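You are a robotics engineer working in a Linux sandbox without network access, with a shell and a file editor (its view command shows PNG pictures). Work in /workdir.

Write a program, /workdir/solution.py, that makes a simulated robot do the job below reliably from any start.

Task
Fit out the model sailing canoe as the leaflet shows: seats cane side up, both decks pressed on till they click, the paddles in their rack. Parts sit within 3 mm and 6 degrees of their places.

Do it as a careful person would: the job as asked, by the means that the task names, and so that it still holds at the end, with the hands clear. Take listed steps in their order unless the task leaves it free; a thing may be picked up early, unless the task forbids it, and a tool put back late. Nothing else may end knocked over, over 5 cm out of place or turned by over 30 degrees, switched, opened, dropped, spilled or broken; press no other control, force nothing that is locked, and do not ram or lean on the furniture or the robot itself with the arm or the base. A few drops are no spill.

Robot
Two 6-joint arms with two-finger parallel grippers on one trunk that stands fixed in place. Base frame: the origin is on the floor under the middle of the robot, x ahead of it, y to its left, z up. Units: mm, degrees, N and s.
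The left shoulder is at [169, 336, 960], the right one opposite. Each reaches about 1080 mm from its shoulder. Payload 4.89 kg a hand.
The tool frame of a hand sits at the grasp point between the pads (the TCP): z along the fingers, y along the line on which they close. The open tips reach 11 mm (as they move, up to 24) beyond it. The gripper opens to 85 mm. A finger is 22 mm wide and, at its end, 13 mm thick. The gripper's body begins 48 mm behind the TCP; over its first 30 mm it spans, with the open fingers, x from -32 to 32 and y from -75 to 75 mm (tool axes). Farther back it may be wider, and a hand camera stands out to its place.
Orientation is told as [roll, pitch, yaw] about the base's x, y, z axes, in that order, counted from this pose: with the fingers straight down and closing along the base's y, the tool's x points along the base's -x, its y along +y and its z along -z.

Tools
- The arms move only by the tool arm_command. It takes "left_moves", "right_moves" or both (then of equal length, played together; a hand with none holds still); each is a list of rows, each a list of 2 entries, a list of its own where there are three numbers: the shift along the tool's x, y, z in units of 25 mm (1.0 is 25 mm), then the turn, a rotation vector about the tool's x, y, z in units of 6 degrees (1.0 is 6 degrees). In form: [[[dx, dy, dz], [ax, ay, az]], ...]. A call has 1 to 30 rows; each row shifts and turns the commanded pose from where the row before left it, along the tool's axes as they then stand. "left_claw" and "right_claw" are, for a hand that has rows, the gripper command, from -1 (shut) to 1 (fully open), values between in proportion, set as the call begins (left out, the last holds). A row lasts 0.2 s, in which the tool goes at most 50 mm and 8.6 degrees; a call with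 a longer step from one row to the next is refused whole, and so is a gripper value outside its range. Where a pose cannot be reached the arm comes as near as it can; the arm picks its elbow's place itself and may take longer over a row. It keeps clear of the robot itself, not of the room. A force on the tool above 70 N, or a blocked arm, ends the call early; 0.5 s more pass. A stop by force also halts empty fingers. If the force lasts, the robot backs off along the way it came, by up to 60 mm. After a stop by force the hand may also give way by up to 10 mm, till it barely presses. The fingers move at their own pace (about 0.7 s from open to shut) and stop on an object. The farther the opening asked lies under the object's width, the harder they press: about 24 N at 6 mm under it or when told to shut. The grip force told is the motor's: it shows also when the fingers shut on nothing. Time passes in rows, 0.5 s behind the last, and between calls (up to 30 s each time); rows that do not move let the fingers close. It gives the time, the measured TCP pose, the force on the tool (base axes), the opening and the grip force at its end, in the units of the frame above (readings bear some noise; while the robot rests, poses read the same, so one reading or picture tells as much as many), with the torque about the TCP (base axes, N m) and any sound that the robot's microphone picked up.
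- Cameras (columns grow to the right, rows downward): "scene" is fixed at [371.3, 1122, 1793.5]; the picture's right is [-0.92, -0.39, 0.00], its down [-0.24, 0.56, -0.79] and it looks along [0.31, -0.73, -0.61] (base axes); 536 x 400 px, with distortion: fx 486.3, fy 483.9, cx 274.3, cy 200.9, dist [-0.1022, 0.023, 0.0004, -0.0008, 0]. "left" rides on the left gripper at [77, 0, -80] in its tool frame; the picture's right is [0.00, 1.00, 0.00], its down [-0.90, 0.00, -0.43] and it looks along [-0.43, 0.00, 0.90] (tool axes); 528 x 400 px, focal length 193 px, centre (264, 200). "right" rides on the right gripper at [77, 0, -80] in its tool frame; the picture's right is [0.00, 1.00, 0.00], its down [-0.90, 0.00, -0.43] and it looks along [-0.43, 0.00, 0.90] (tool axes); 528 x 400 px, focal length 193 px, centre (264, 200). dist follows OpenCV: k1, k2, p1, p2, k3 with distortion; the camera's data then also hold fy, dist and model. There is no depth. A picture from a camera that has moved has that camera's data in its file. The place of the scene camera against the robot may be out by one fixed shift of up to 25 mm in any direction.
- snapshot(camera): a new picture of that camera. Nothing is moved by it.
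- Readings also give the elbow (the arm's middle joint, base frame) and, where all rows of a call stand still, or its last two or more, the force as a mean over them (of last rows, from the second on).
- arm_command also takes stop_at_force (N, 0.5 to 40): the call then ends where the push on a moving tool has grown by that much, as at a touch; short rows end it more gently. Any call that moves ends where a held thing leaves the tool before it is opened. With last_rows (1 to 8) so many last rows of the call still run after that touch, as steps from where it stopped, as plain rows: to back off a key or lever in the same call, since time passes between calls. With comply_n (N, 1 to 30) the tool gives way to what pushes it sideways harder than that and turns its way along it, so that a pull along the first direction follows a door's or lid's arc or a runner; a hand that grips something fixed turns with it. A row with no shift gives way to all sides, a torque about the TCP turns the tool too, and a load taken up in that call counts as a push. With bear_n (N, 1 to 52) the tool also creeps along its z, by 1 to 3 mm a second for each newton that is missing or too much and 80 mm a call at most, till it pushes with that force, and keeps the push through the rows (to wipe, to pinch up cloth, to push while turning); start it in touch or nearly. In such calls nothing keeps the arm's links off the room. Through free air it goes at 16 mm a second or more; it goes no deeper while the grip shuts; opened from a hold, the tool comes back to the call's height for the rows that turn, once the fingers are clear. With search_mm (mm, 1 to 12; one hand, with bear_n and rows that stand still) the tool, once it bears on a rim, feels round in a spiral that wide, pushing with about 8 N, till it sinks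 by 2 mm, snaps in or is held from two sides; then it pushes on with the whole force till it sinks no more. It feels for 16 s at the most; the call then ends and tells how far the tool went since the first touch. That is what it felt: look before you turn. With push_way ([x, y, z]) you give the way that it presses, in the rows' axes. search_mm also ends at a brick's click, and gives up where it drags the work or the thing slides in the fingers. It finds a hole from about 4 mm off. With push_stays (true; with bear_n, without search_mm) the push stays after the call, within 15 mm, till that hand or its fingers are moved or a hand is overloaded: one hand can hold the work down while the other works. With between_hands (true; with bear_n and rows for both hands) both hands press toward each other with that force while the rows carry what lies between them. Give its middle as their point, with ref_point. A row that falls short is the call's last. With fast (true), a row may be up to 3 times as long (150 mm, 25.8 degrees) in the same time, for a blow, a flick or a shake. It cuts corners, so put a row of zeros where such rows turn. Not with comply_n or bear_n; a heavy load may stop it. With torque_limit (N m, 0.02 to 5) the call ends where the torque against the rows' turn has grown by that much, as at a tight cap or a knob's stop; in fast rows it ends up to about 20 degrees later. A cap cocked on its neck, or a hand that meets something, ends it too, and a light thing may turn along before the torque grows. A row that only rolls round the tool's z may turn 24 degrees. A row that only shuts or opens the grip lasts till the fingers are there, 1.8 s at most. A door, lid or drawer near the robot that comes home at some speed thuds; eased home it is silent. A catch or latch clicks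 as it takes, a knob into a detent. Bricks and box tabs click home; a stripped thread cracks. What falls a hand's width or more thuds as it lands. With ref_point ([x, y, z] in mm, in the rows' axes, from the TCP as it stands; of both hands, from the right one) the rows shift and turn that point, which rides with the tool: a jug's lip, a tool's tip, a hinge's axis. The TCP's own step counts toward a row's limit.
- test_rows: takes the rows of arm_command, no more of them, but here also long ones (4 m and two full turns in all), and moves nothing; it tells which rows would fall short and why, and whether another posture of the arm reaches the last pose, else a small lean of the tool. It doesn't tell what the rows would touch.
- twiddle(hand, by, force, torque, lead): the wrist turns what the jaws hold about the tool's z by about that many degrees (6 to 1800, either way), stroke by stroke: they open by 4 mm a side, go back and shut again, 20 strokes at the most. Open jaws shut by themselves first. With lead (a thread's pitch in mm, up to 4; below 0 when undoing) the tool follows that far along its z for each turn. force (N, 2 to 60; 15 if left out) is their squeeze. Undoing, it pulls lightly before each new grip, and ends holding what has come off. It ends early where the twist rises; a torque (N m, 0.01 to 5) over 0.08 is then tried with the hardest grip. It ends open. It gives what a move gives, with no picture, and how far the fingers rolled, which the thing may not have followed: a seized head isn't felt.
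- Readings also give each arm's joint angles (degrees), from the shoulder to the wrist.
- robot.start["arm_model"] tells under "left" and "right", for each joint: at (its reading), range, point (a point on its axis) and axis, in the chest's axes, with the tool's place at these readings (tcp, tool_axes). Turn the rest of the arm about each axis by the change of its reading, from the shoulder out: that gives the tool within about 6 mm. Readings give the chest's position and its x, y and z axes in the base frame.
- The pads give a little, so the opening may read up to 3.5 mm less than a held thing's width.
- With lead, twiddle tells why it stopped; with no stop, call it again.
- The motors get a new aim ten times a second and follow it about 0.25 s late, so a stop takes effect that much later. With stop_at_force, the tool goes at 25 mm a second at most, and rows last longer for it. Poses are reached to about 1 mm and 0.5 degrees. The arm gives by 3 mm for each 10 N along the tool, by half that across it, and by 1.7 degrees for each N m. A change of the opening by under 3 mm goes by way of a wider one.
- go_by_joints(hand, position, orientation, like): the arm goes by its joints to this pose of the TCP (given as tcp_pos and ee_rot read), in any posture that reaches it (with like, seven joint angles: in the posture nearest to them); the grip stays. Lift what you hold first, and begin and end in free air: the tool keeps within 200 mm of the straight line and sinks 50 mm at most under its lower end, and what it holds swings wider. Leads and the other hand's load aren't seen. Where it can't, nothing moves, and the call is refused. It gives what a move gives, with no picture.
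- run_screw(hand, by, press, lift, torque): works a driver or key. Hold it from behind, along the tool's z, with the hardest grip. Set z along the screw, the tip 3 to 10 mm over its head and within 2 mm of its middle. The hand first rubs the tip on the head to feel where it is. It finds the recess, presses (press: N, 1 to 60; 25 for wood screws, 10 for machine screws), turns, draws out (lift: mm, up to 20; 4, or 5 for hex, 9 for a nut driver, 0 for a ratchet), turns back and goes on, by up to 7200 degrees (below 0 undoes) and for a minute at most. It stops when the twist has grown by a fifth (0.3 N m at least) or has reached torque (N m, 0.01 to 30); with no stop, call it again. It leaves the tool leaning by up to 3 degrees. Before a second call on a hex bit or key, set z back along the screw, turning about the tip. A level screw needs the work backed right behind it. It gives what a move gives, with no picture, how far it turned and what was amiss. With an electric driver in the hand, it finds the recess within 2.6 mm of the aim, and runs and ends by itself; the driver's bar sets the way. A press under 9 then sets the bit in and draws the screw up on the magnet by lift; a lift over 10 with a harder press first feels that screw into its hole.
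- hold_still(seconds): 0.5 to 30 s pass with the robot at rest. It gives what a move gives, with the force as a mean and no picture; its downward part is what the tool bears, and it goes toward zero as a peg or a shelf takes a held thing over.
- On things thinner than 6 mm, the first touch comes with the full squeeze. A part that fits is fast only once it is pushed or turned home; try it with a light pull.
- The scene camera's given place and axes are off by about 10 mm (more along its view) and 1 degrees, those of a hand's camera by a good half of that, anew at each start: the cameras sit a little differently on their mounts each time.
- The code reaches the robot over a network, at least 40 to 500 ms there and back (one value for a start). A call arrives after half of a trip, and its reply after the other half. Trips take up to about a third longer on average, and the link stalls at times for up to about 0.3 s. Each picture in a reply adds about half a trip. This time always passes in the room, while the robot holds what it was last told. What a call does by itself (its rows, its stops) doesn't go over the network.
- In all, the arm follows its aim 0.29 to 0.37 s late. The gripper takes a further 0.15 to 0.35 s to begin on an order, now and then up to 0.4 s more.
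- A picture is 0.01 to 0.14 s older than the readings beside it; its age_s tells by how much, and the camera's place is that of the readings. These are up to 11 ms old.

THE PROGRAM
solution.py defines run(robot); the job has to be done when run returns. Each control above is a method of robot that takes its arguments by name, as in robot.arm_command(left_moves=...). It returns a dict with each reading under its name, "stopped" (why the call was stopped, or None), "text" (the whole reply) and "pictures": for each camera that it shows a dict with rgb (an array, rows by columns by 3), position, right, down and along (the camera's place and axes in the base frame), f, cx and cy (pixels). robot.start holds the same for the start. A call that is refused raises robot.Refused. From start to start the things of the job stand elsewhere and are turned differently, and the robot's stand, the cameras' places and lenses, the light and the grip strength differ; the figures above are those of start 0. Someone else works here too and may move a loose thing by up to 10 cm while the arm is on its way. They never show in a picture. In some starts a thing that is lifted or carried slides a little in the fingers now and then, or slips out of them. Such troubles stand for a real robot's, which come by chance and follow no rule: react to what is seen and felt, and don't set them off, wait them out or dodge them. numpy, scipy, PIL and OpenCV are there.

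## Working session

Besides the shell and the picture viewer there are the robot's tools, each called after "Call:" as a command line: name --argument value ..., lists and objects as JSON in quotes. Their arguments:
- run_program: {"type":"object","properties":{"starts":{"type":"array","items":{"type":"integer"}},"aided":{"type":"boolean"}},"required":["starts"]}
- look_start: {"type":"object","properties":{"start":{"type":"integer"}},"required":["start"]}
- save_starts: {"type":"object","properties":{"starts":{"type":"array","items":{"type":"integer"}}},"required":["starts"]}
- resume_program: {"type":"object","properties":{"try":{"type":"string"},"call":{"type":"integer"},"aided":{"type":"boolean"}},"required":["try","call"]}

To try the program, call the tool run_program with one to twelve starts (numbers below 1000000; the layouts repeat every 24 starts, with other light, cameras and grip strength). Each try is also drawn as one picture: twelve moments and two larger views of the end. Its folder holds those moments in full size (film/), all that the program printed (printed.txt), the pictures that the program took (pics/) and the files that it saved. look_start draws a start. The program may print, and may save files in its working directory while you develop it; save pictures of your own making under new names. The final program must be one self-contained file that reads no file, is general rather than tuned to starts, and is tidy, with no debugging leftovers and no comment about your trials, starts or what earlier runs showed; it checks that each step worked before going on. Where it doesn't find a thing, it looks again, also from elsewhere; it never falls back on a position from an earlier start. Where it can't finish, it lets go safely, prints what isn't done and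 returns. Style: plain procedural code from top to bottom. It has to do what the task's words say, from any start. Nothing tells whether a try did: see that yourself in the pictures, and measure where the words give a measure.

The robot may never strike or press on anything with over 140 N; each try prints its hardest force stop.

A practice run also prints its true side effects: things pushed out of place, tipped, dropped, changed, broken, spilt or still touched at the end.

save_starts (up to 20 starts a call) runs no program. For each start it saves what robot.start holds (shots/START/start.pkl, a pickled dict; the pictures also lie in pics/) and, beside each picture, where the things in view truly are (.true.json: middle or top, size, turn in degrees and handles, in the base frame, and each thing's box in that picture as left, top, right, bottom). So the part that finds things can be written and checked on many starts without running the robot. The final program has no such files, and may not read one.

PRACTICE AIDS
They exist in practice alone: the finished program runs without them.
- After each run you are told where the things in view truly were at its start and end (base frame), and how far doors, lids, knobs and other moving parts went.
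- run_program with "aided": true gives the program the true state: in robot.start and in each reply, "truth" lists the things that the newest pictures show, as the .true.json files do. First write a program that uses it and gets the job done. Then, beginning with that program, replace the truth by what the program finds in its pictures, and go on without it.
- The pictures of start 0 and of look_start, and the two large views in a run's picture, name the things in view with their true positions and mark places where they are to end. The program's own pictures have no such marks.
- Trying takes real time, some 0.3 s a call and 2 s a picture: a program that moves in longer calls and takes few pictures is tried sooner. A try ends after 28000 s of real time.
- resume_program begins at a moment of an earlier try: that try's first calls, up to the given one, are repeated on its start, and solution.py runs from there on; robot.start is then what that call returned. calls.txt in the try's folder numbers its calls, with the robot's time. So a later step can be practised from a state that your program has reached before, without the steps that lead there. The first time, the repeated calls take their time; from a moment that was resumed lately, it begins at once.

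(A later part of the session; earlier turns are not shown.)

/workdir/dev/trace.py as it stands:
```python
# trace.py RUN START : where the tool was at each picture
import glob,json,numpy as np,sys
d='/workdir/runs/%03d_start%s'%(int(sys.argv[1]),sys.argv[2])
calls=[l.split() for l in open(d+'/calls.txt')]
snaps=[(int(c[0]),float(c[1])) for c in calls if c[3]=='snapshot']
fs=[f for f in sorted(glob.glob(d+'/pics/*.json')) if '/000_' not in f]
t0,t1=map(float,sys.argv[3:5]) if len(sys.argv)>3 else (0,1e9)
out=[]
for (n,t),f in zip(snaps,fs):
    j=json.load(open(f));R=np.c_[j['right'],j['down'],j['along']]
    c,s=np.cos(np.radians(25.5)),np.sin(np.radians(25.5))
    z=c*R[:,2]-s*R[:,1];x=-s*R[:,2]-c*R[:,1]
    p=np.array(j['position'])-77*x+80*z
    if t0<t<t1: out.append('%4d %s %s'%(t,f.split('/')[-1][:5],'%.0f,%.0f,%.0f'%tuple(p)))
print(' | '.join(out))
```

View /tmp/e0.png

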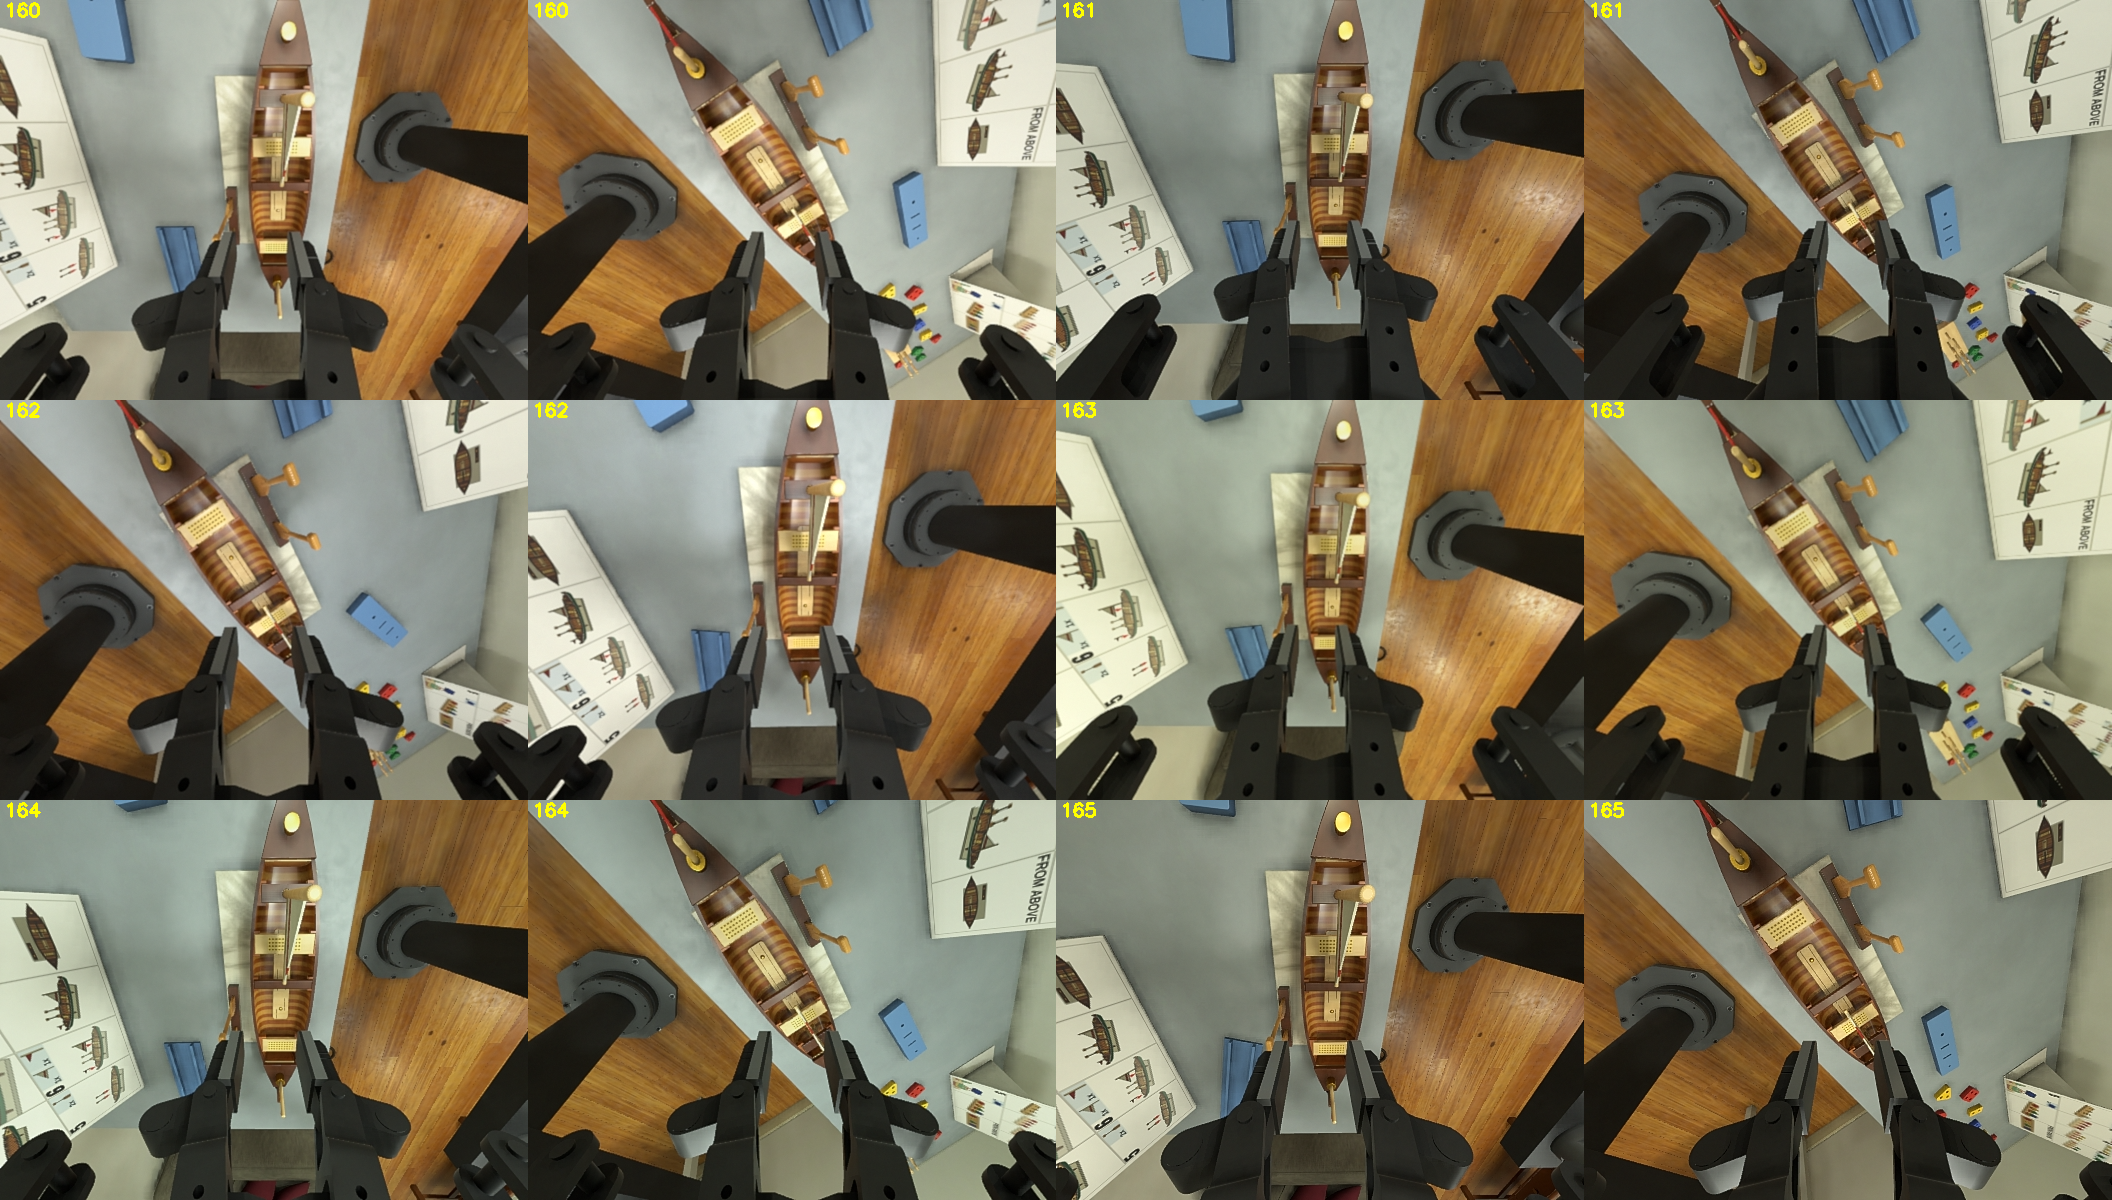

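View /tmp/e1.png

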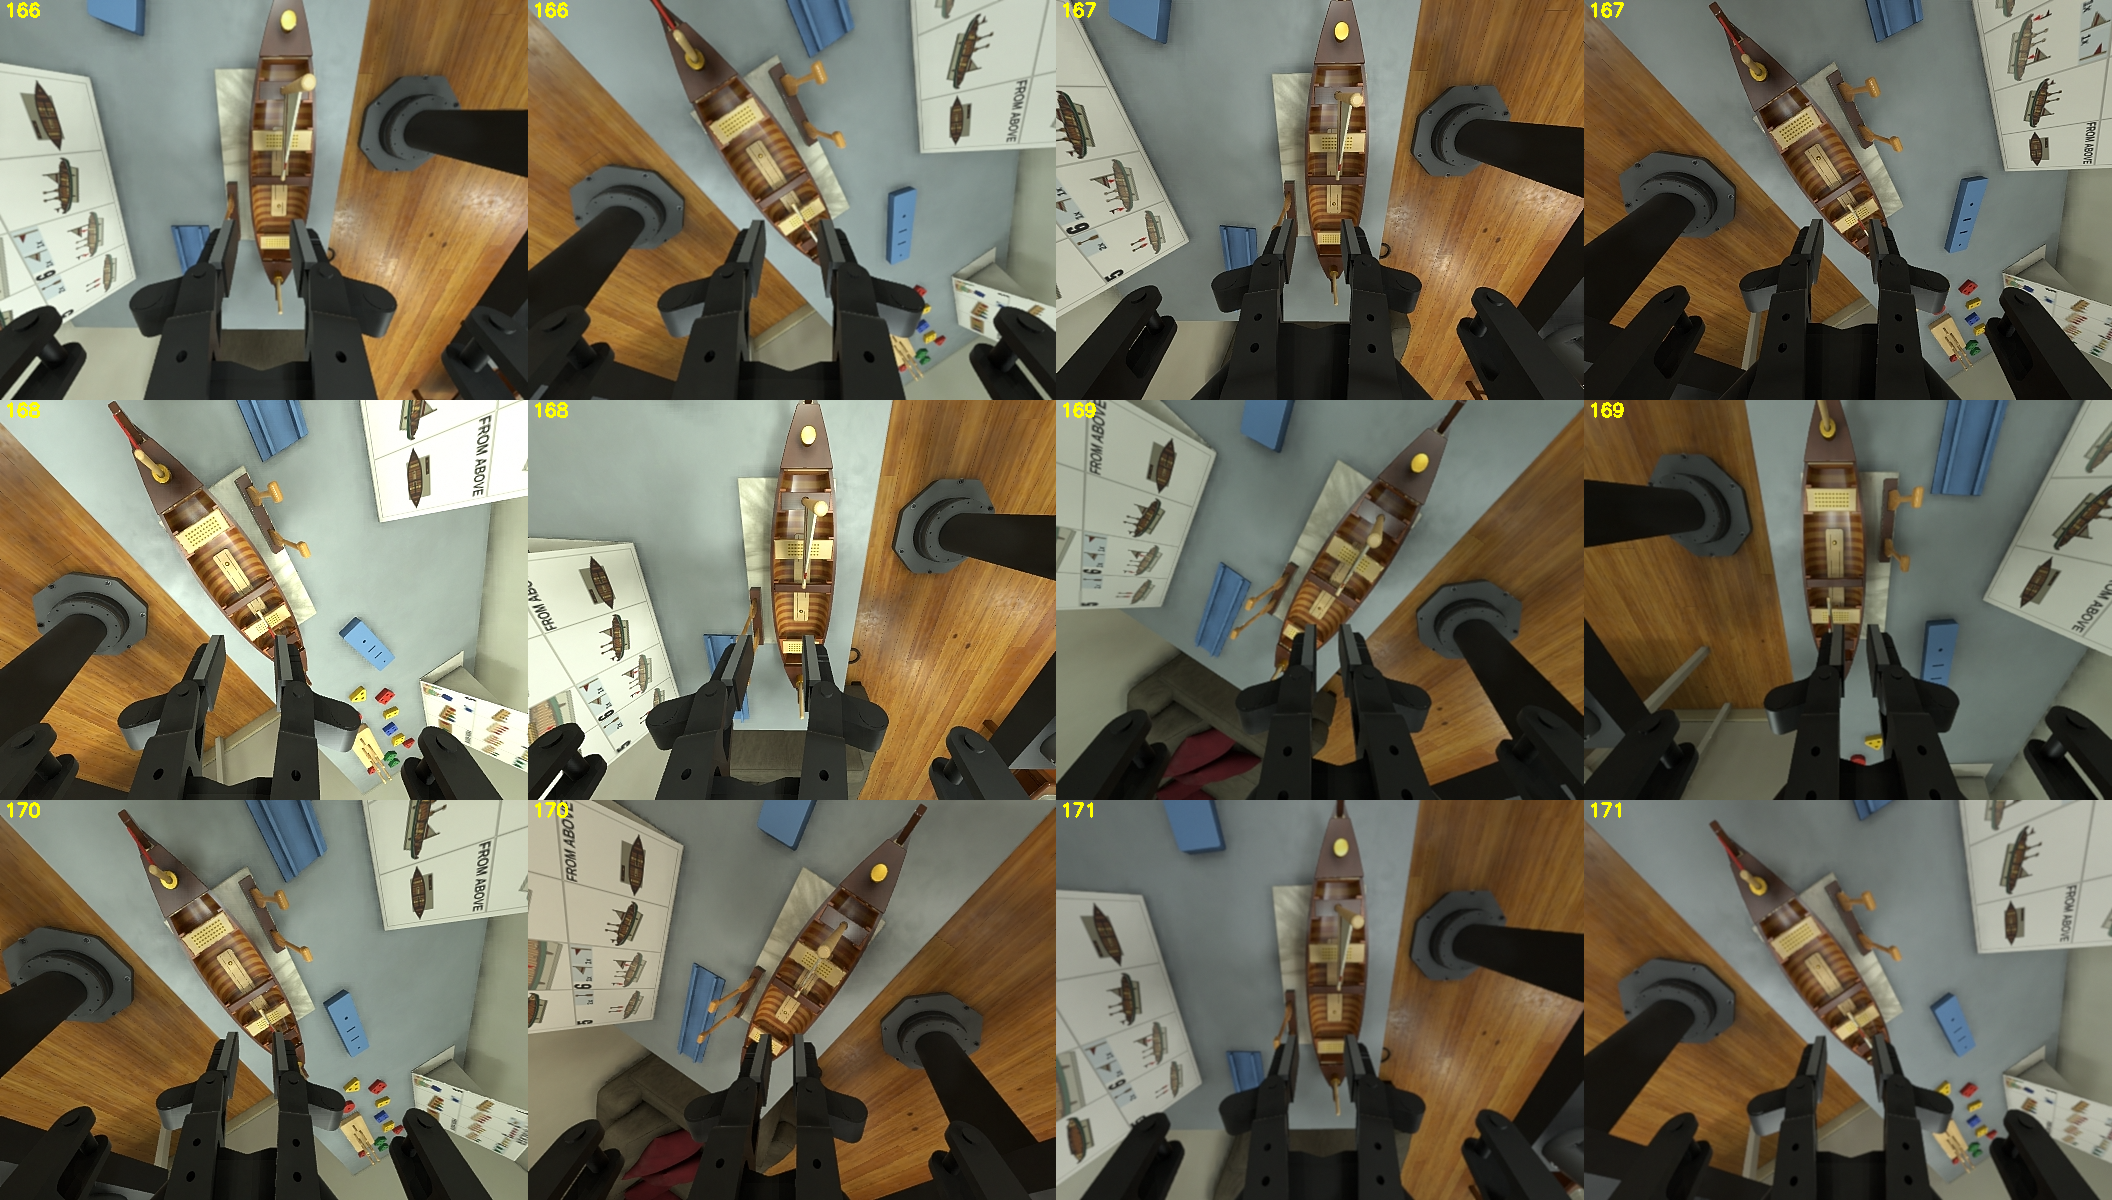

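```bash
cd /workdir; python3 dev/trace.py 37 155 100 300; echo; python3 dev/trace.py 38 160 100 300; echo; python3 dev/trace.py 38 163 100 300; echo; python3 dev/trace.py 38 161; python3 - <<'E'
import glob,cv2,numpy as np,os
rows=[]
for run,s,k in ((37,152,342),(37,155,69),(37,158,62),(38,160,66),(38,163,68)):
    fs=sorted(glob.glob('runs/%03d_start%d/pics/*.png'%(run,s)))
    i=[n for n,f in enumerate(fs) if os.path.basename(f).startswith('%03d_'%k)][0]
    ims=[]
    for f in (fs[i-4],fs[i-3],fs[i-2],fs[i+7]):
        im=cv2.imread(f);cv2.putText(im,'%d %s'%(s,os.path.basename(f)[:5]),(4,18),0,0.6,(0,255,255),2);ims.append(im)
    rows.append(np.hstack(ims))
cv2.imwrite('/tmp/a.png',cv2.resize(np.vstack(rows),None,fx=0.85,fy=0.85,interpolation=cv2.INTER_AREA))
E
```

```text
 114 048_l 860,29,837 |  122 051_l 854,67,828 |  126 053_l 883,45,841 |  139 057_l 891,35,802 |  146 062_l 892,34,769 |  155 067_l 730,420,1031 |  158 069_l 880,419,1031 |  162 071_l 879,140,1033 |  165 074_l 730,141,1031 |  173 077_r 729,-420,1031 |  176 080_r 879,-420,1031 |  180 082_r 880,-141,1032 |  182 084_r 729,-140,1032 |  213 087_r 881,12,873 |  220 089_r 854,28,869 |  225 092_r 853,21,866 |  249 095_r 870,34,841 |  261 098_l 870,32,841 |  266 101_l 872,27,841 |  274 103_l 885,36,800 |  282 108_l 886,36,769 |  285 110_l 886,36,801 |  290 112_l 698,12,841 |  293 114_l 698,11,824

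 119 049_l 878,-35,827 |  129 053_l 908,-15,835 |  133 055_l 902,-19,833 |  139 058_l 904,-2,826 |  146 061_l 893,42,818 |  152 063_l 730,419,1029 |  154 066_l 879,418,1032 |  158 068_l 882,142,1029 |  161 070_l 730,140,1031 |  169 074_r 731,-420,1032 |  172 076_r 881,-419,1030 |  176 079_r 879,-139,1029 |  179 081_r 731,-141,1030 |  203 084_r 703,-380,825 |  208 086_r 701,-403,825 |  218 090_r 689,-358,825 |  224 092_r 910,-38,840 |  230 095_r 898,-73,831 |  235 097_r 900,-69,833 |  250 101_l 927,-28,802 |  258 106_l 927,-27,771 |  261 108_l 927,-28,803 |  267 110_l 697,-25,843 |  270 112_l 698,-23,826 |  283 121_l 698,-23,810 |  292 126_l 676,-40,880 |  298 128_l 704,-26,881

 111 048_l 875,-106,822 |  126 054_r 918,-124,842 |  131 056_r 916,-116,840 |  141 061_r 928,-124,802 |  152 066_l 731,419,1031 |  155 068_l 880,420,1030 |  158 071_l 880,140,1031 |  160 073_l 730,140,1031 |  168 077_r 729,-420,1030 |  171 079_r 880,-419,1030 |  174 081_r 880,-140,1030 |  176 083_r 729,-141,1031 |  201 086_r 872,-166,840 |  206 088_r 881,-173,840 |  215 092_r 874,-144,841 |  223 094_r 907,-164,799 |  229 099_r 907,-164,767 |  232 101_r 906,-165,799 |  238 104_r 698,-66,839 |  241 106_r 698,-66,822 |  247 110_r 698,-66,808 |  254 115_r 698,-54,881 |  259 117_r 689,-44,882 |  269 121_l 833,311,827 |  274 123_l 811,332,823 |  284 127_l 812,286,822 |  290 129_l 806,296,811 |  297 133_l 815,305,779

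   8 004_l 730,420,1031 |   11 007_l 880,420,1030 |   16 009_l 882,140,1031 |   19 012_l 731,140,1031 |   29 016_r 729,-419,1032 |   32 019_r 880,-419,1031 |   37 021_r 881,-139,1031 |   40 024_r 730,-139,1030 |   51 027_r 680,-58,891 |   57 029_r 680,-39,905 |   62 032_r 679,-68,905 |   67 035_r 679,-48,890 |   80 039_l 679,181,890 |   85 042_l 680,162,906 |   90 044_l 680,191,906 |   95 047_l 680,171,891 |  141 053_r 951,-211,888 |  152 057_r 915,-191,954 |  159 060_r 854,-239,917 |  167 063_r 979,-203,802 |  176 067_r 984,-203,770 |  180 070_r 980,-202,802 |  200 077_r 835,62,840 |  214 081_l 847,64,842 |  220 084_l 846,52,841 |  235 088_l 858,60,798 |  244 092_l 858,60,768 |  248 094_l 857,60,799 |  253 097_l 700,61,840 |  257 099_l 699,60,822 |  274 109_l 698,60,807 |  283 114_l 698,75,881 |  288 116_l 691,72,880 |  294 119_l 898,499,814 |  301 121_l 884,511,853 |  311 125_l 889,489,853 |  318 127_l 889,500,799 |  327 131_l 888,501,766 |  330 134_l 888,501,798 |  337 136_l 699,173,864 |  340 138_l 698,172,846 |  346 141_l 698,172,835 |  355 146_l 708,178,881 |  361 148_l 685,148,877 |  366 150_l 876,250,830 |  377 154_l 883,291,832 |  381 156_l 869,298,825 |  386 158_l 895,270,811 |  395 163_l 895,270,779 |  399 165_l 896,269,811 |  405 167_l 697,61,859 |  408 169_l 699,60,842 |  425 179_l 698,60,832 |  434 183_l 705,69,886 |  439 186_l 699,84,884 |  443 188_l 891,239,829 |  452 190_l 885,191,829 |  456 192_l 871,200,829 |  462 194_l 897,212,811 |  470 199_l 897,212,779 |  475 201_l 897,211,811 |  481 203_l 699,2,860 |  484 205_l 699,2,842 |  494 211_l 699,2,832 |  503 215_l 706,13,886 |  508 217_l 698,26,882 |  514 219_l 990,329,811 |  521 222_l 943,322,842 |  526 224_l 932,321,837 |  533 226_l 981,326,793 |  541 230_l 981,325,762 |  545 232_l 980,325,794 |  563 239_l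 876,44,812 |  568 241_l 855,46,808 |  578 244_l 892,84,808 |  583 247_l 876,61,800 |  592 251_l 877,59,768 |  596 253_l 876,59,800 |  601 255_l 696,-57,864 |  605 257_l 696,-58,847 |  628 264_l 696,-59,837 |  637 268_l 711,-48,879 |  642 270_l 698,-31,876 |  647 272_l 689,-232,819 |  655 274_l 663,-261,822 |  668 278_r 690,-268,807 |  677 282_r 691,-268,775 |  681 284_r 690,-269,807 |  693 287_r 698,-117,876 |  696 289_r 698,-117,858 |  714 299_r 699,-143,897 |  720 301_r 704,-127,900 |  730 304_l 766,403,828 |  736 307_l 751,424,823 |  741 309_l 761,402,807 |  750 313_l 762,401,775 |  754 315_l 762,401,807 |  759 317_l 697,238,876 |  763 319_l 698,237,858 |  788 332_l 692,265,896 |  796 334_l 686,218,897 |  809 337_r 812,-282,880 |  822 341_r 864,-257,950 |  832 344_r 861,-251,921 |  840 348_r 860,-253,890 |  850 352_r 860,-258,921 |  858 354_r 781,169,942 |  862 356_r 780,168,925 |  878 365_r 781,168,905 |  890 369_r 730,153,897 |  904 372_l 723,178,894 |  909 374_l 818,-190,879 |  924 379_r 833,-226,945 |  929 381_r 870,-215,921 |  938 385_r 870,-215,889 |  948 389_r 869,-221,922 |  955 391_r 777,109,940 |  959 393_r 779,108,923 |  974 401_r 777,108,904 |  986 405_r 744,64,895 |  998 408_r 728,91,896 | 1042 419_l 724,117,896 | 1055 422_l 780,108,966 | 1093 432_l 724,117,897 | 1105 435_l 781,109,966 | 1110 437_l 724,32,1011 | 1121 440_l 683,114,1003 | 1126 442_l 721,177,896 | 1139 446_l 779,172,966 | 1172 455_l 729,202,894 | 1186 458_l 780,172,966 | 1191 460_l 824,-88,940 | 1205 464_r 851,-124,954 | 1212 466_r 875,-158,974 | 1220 470_r 875,-161,942 | 1231 474_r 874,-173,989 | 1237 476_r 697,-57,1036 | 1240 478_r 697,-57,1018 | 1274 495_r 696,-59,976 | 1286 500_r 706,-5,991 | 1292 502_r 648,-35,977 | 1301 504_r 847,-344,851 | 1307 506_r 835,-333,852 | 1315 508_r 859,-308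,865 | 1324 512_r 859,-306,834 | 1333 516_r 860,-303,866 | 1344 520_r 699,237,947 | 1348 522_r 697,237,930 | 1359 527_r 696,237,911 | 1372 532_r 665,252,924 | 1387 536_l 675,284,924 | 1393 538_l 723,31,1012 | 1404 541_l 683,114,1003
```

View /tmp/a.png

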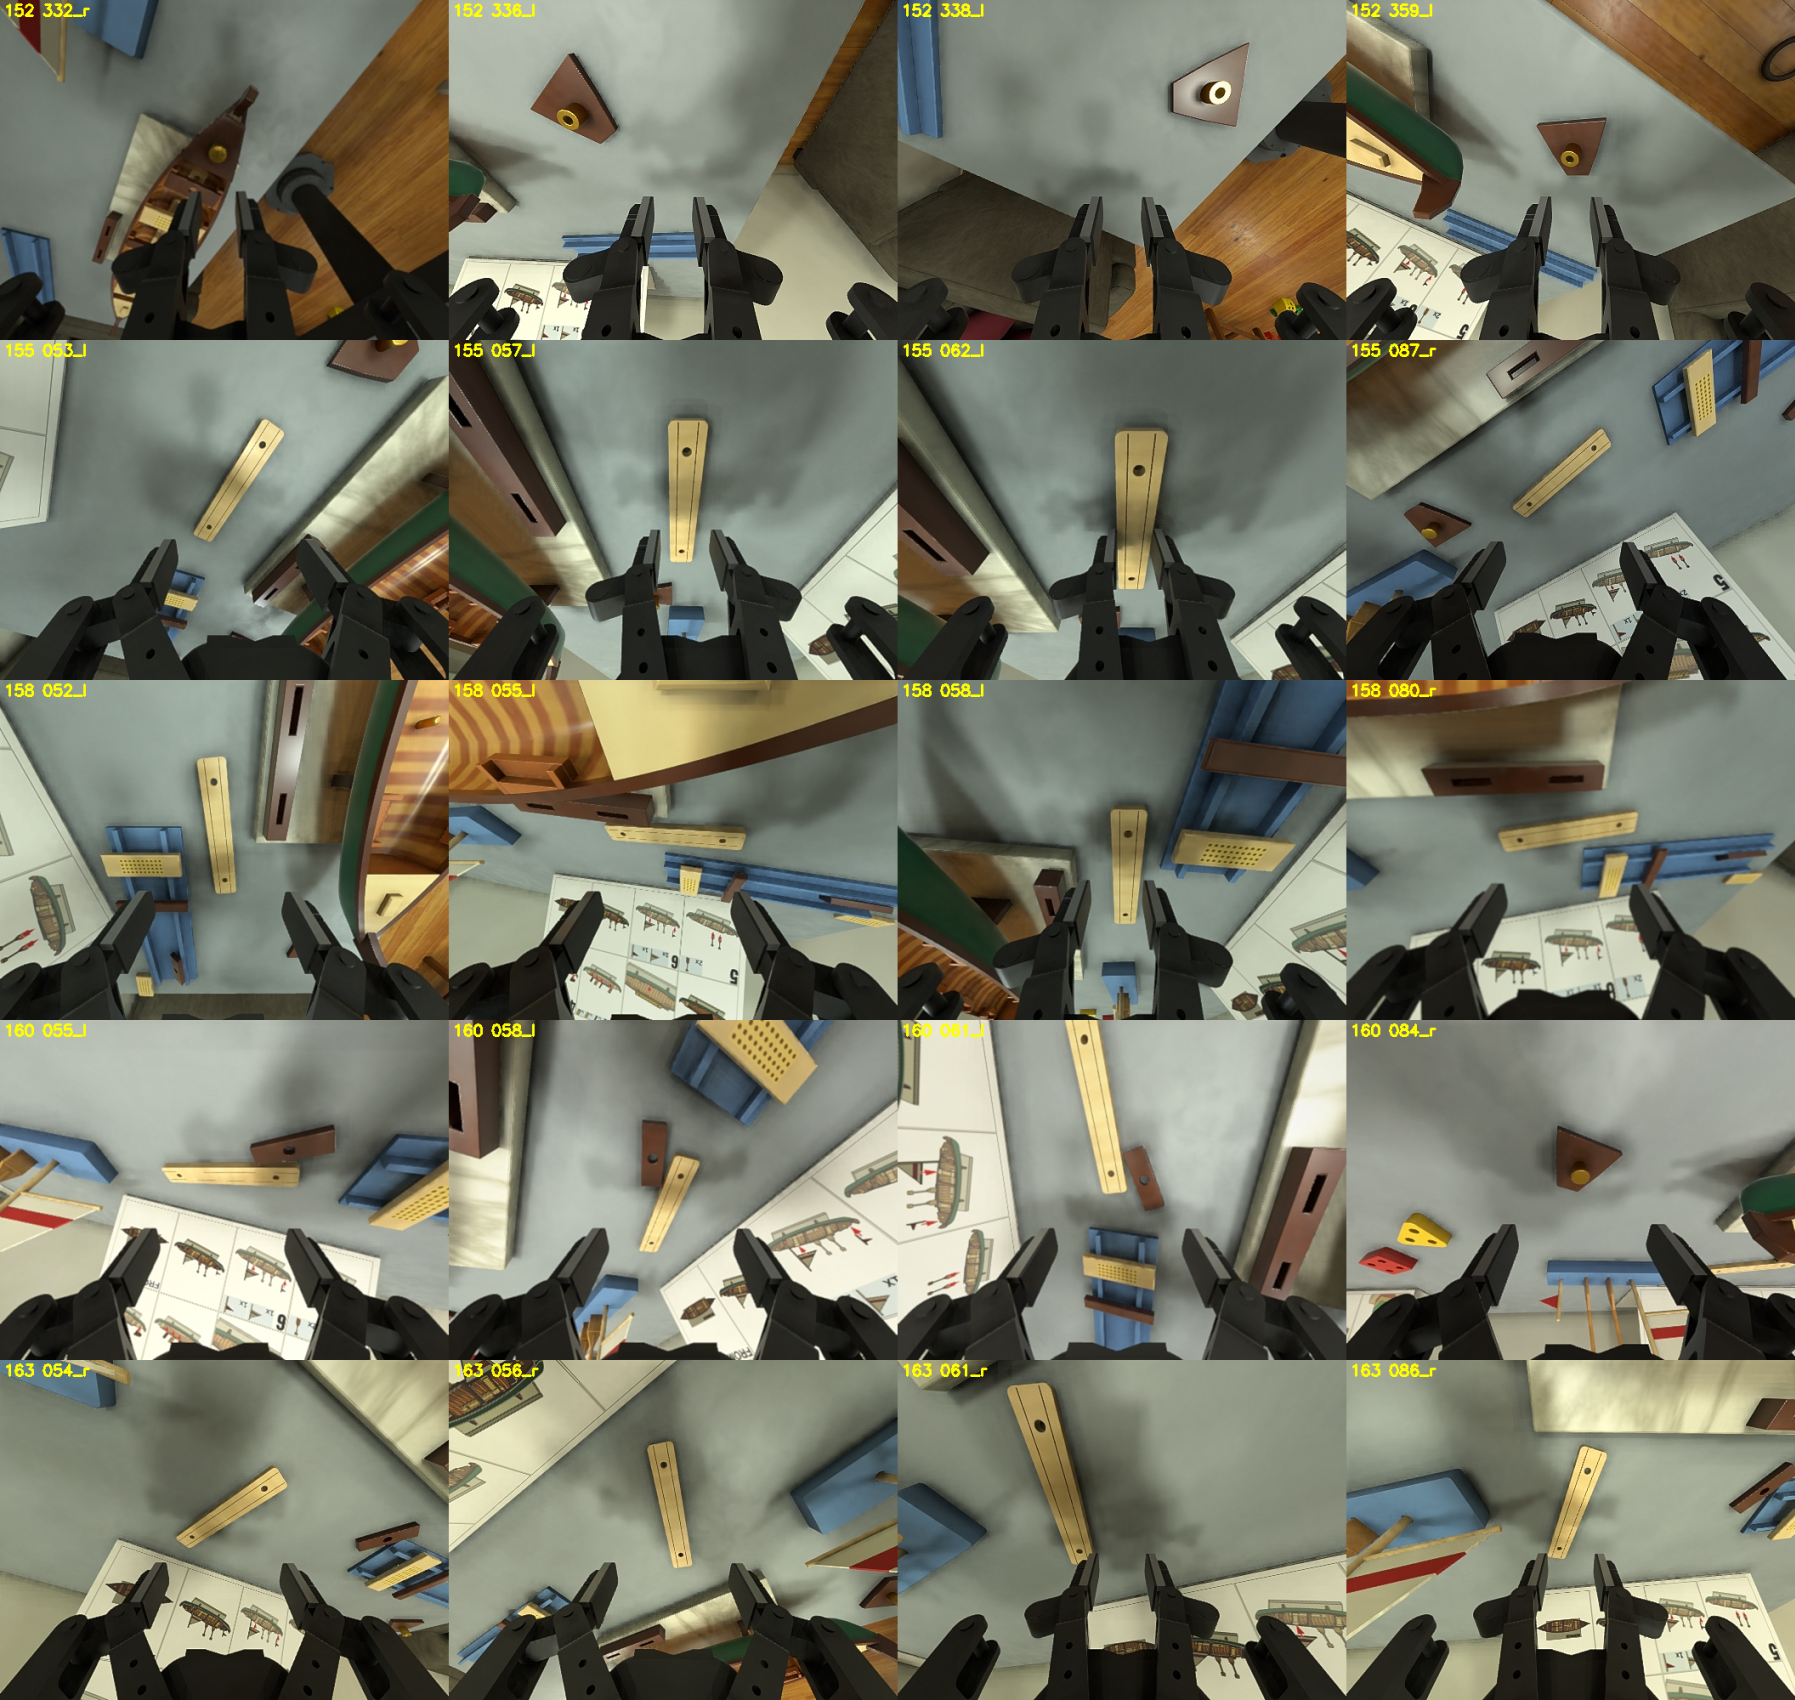

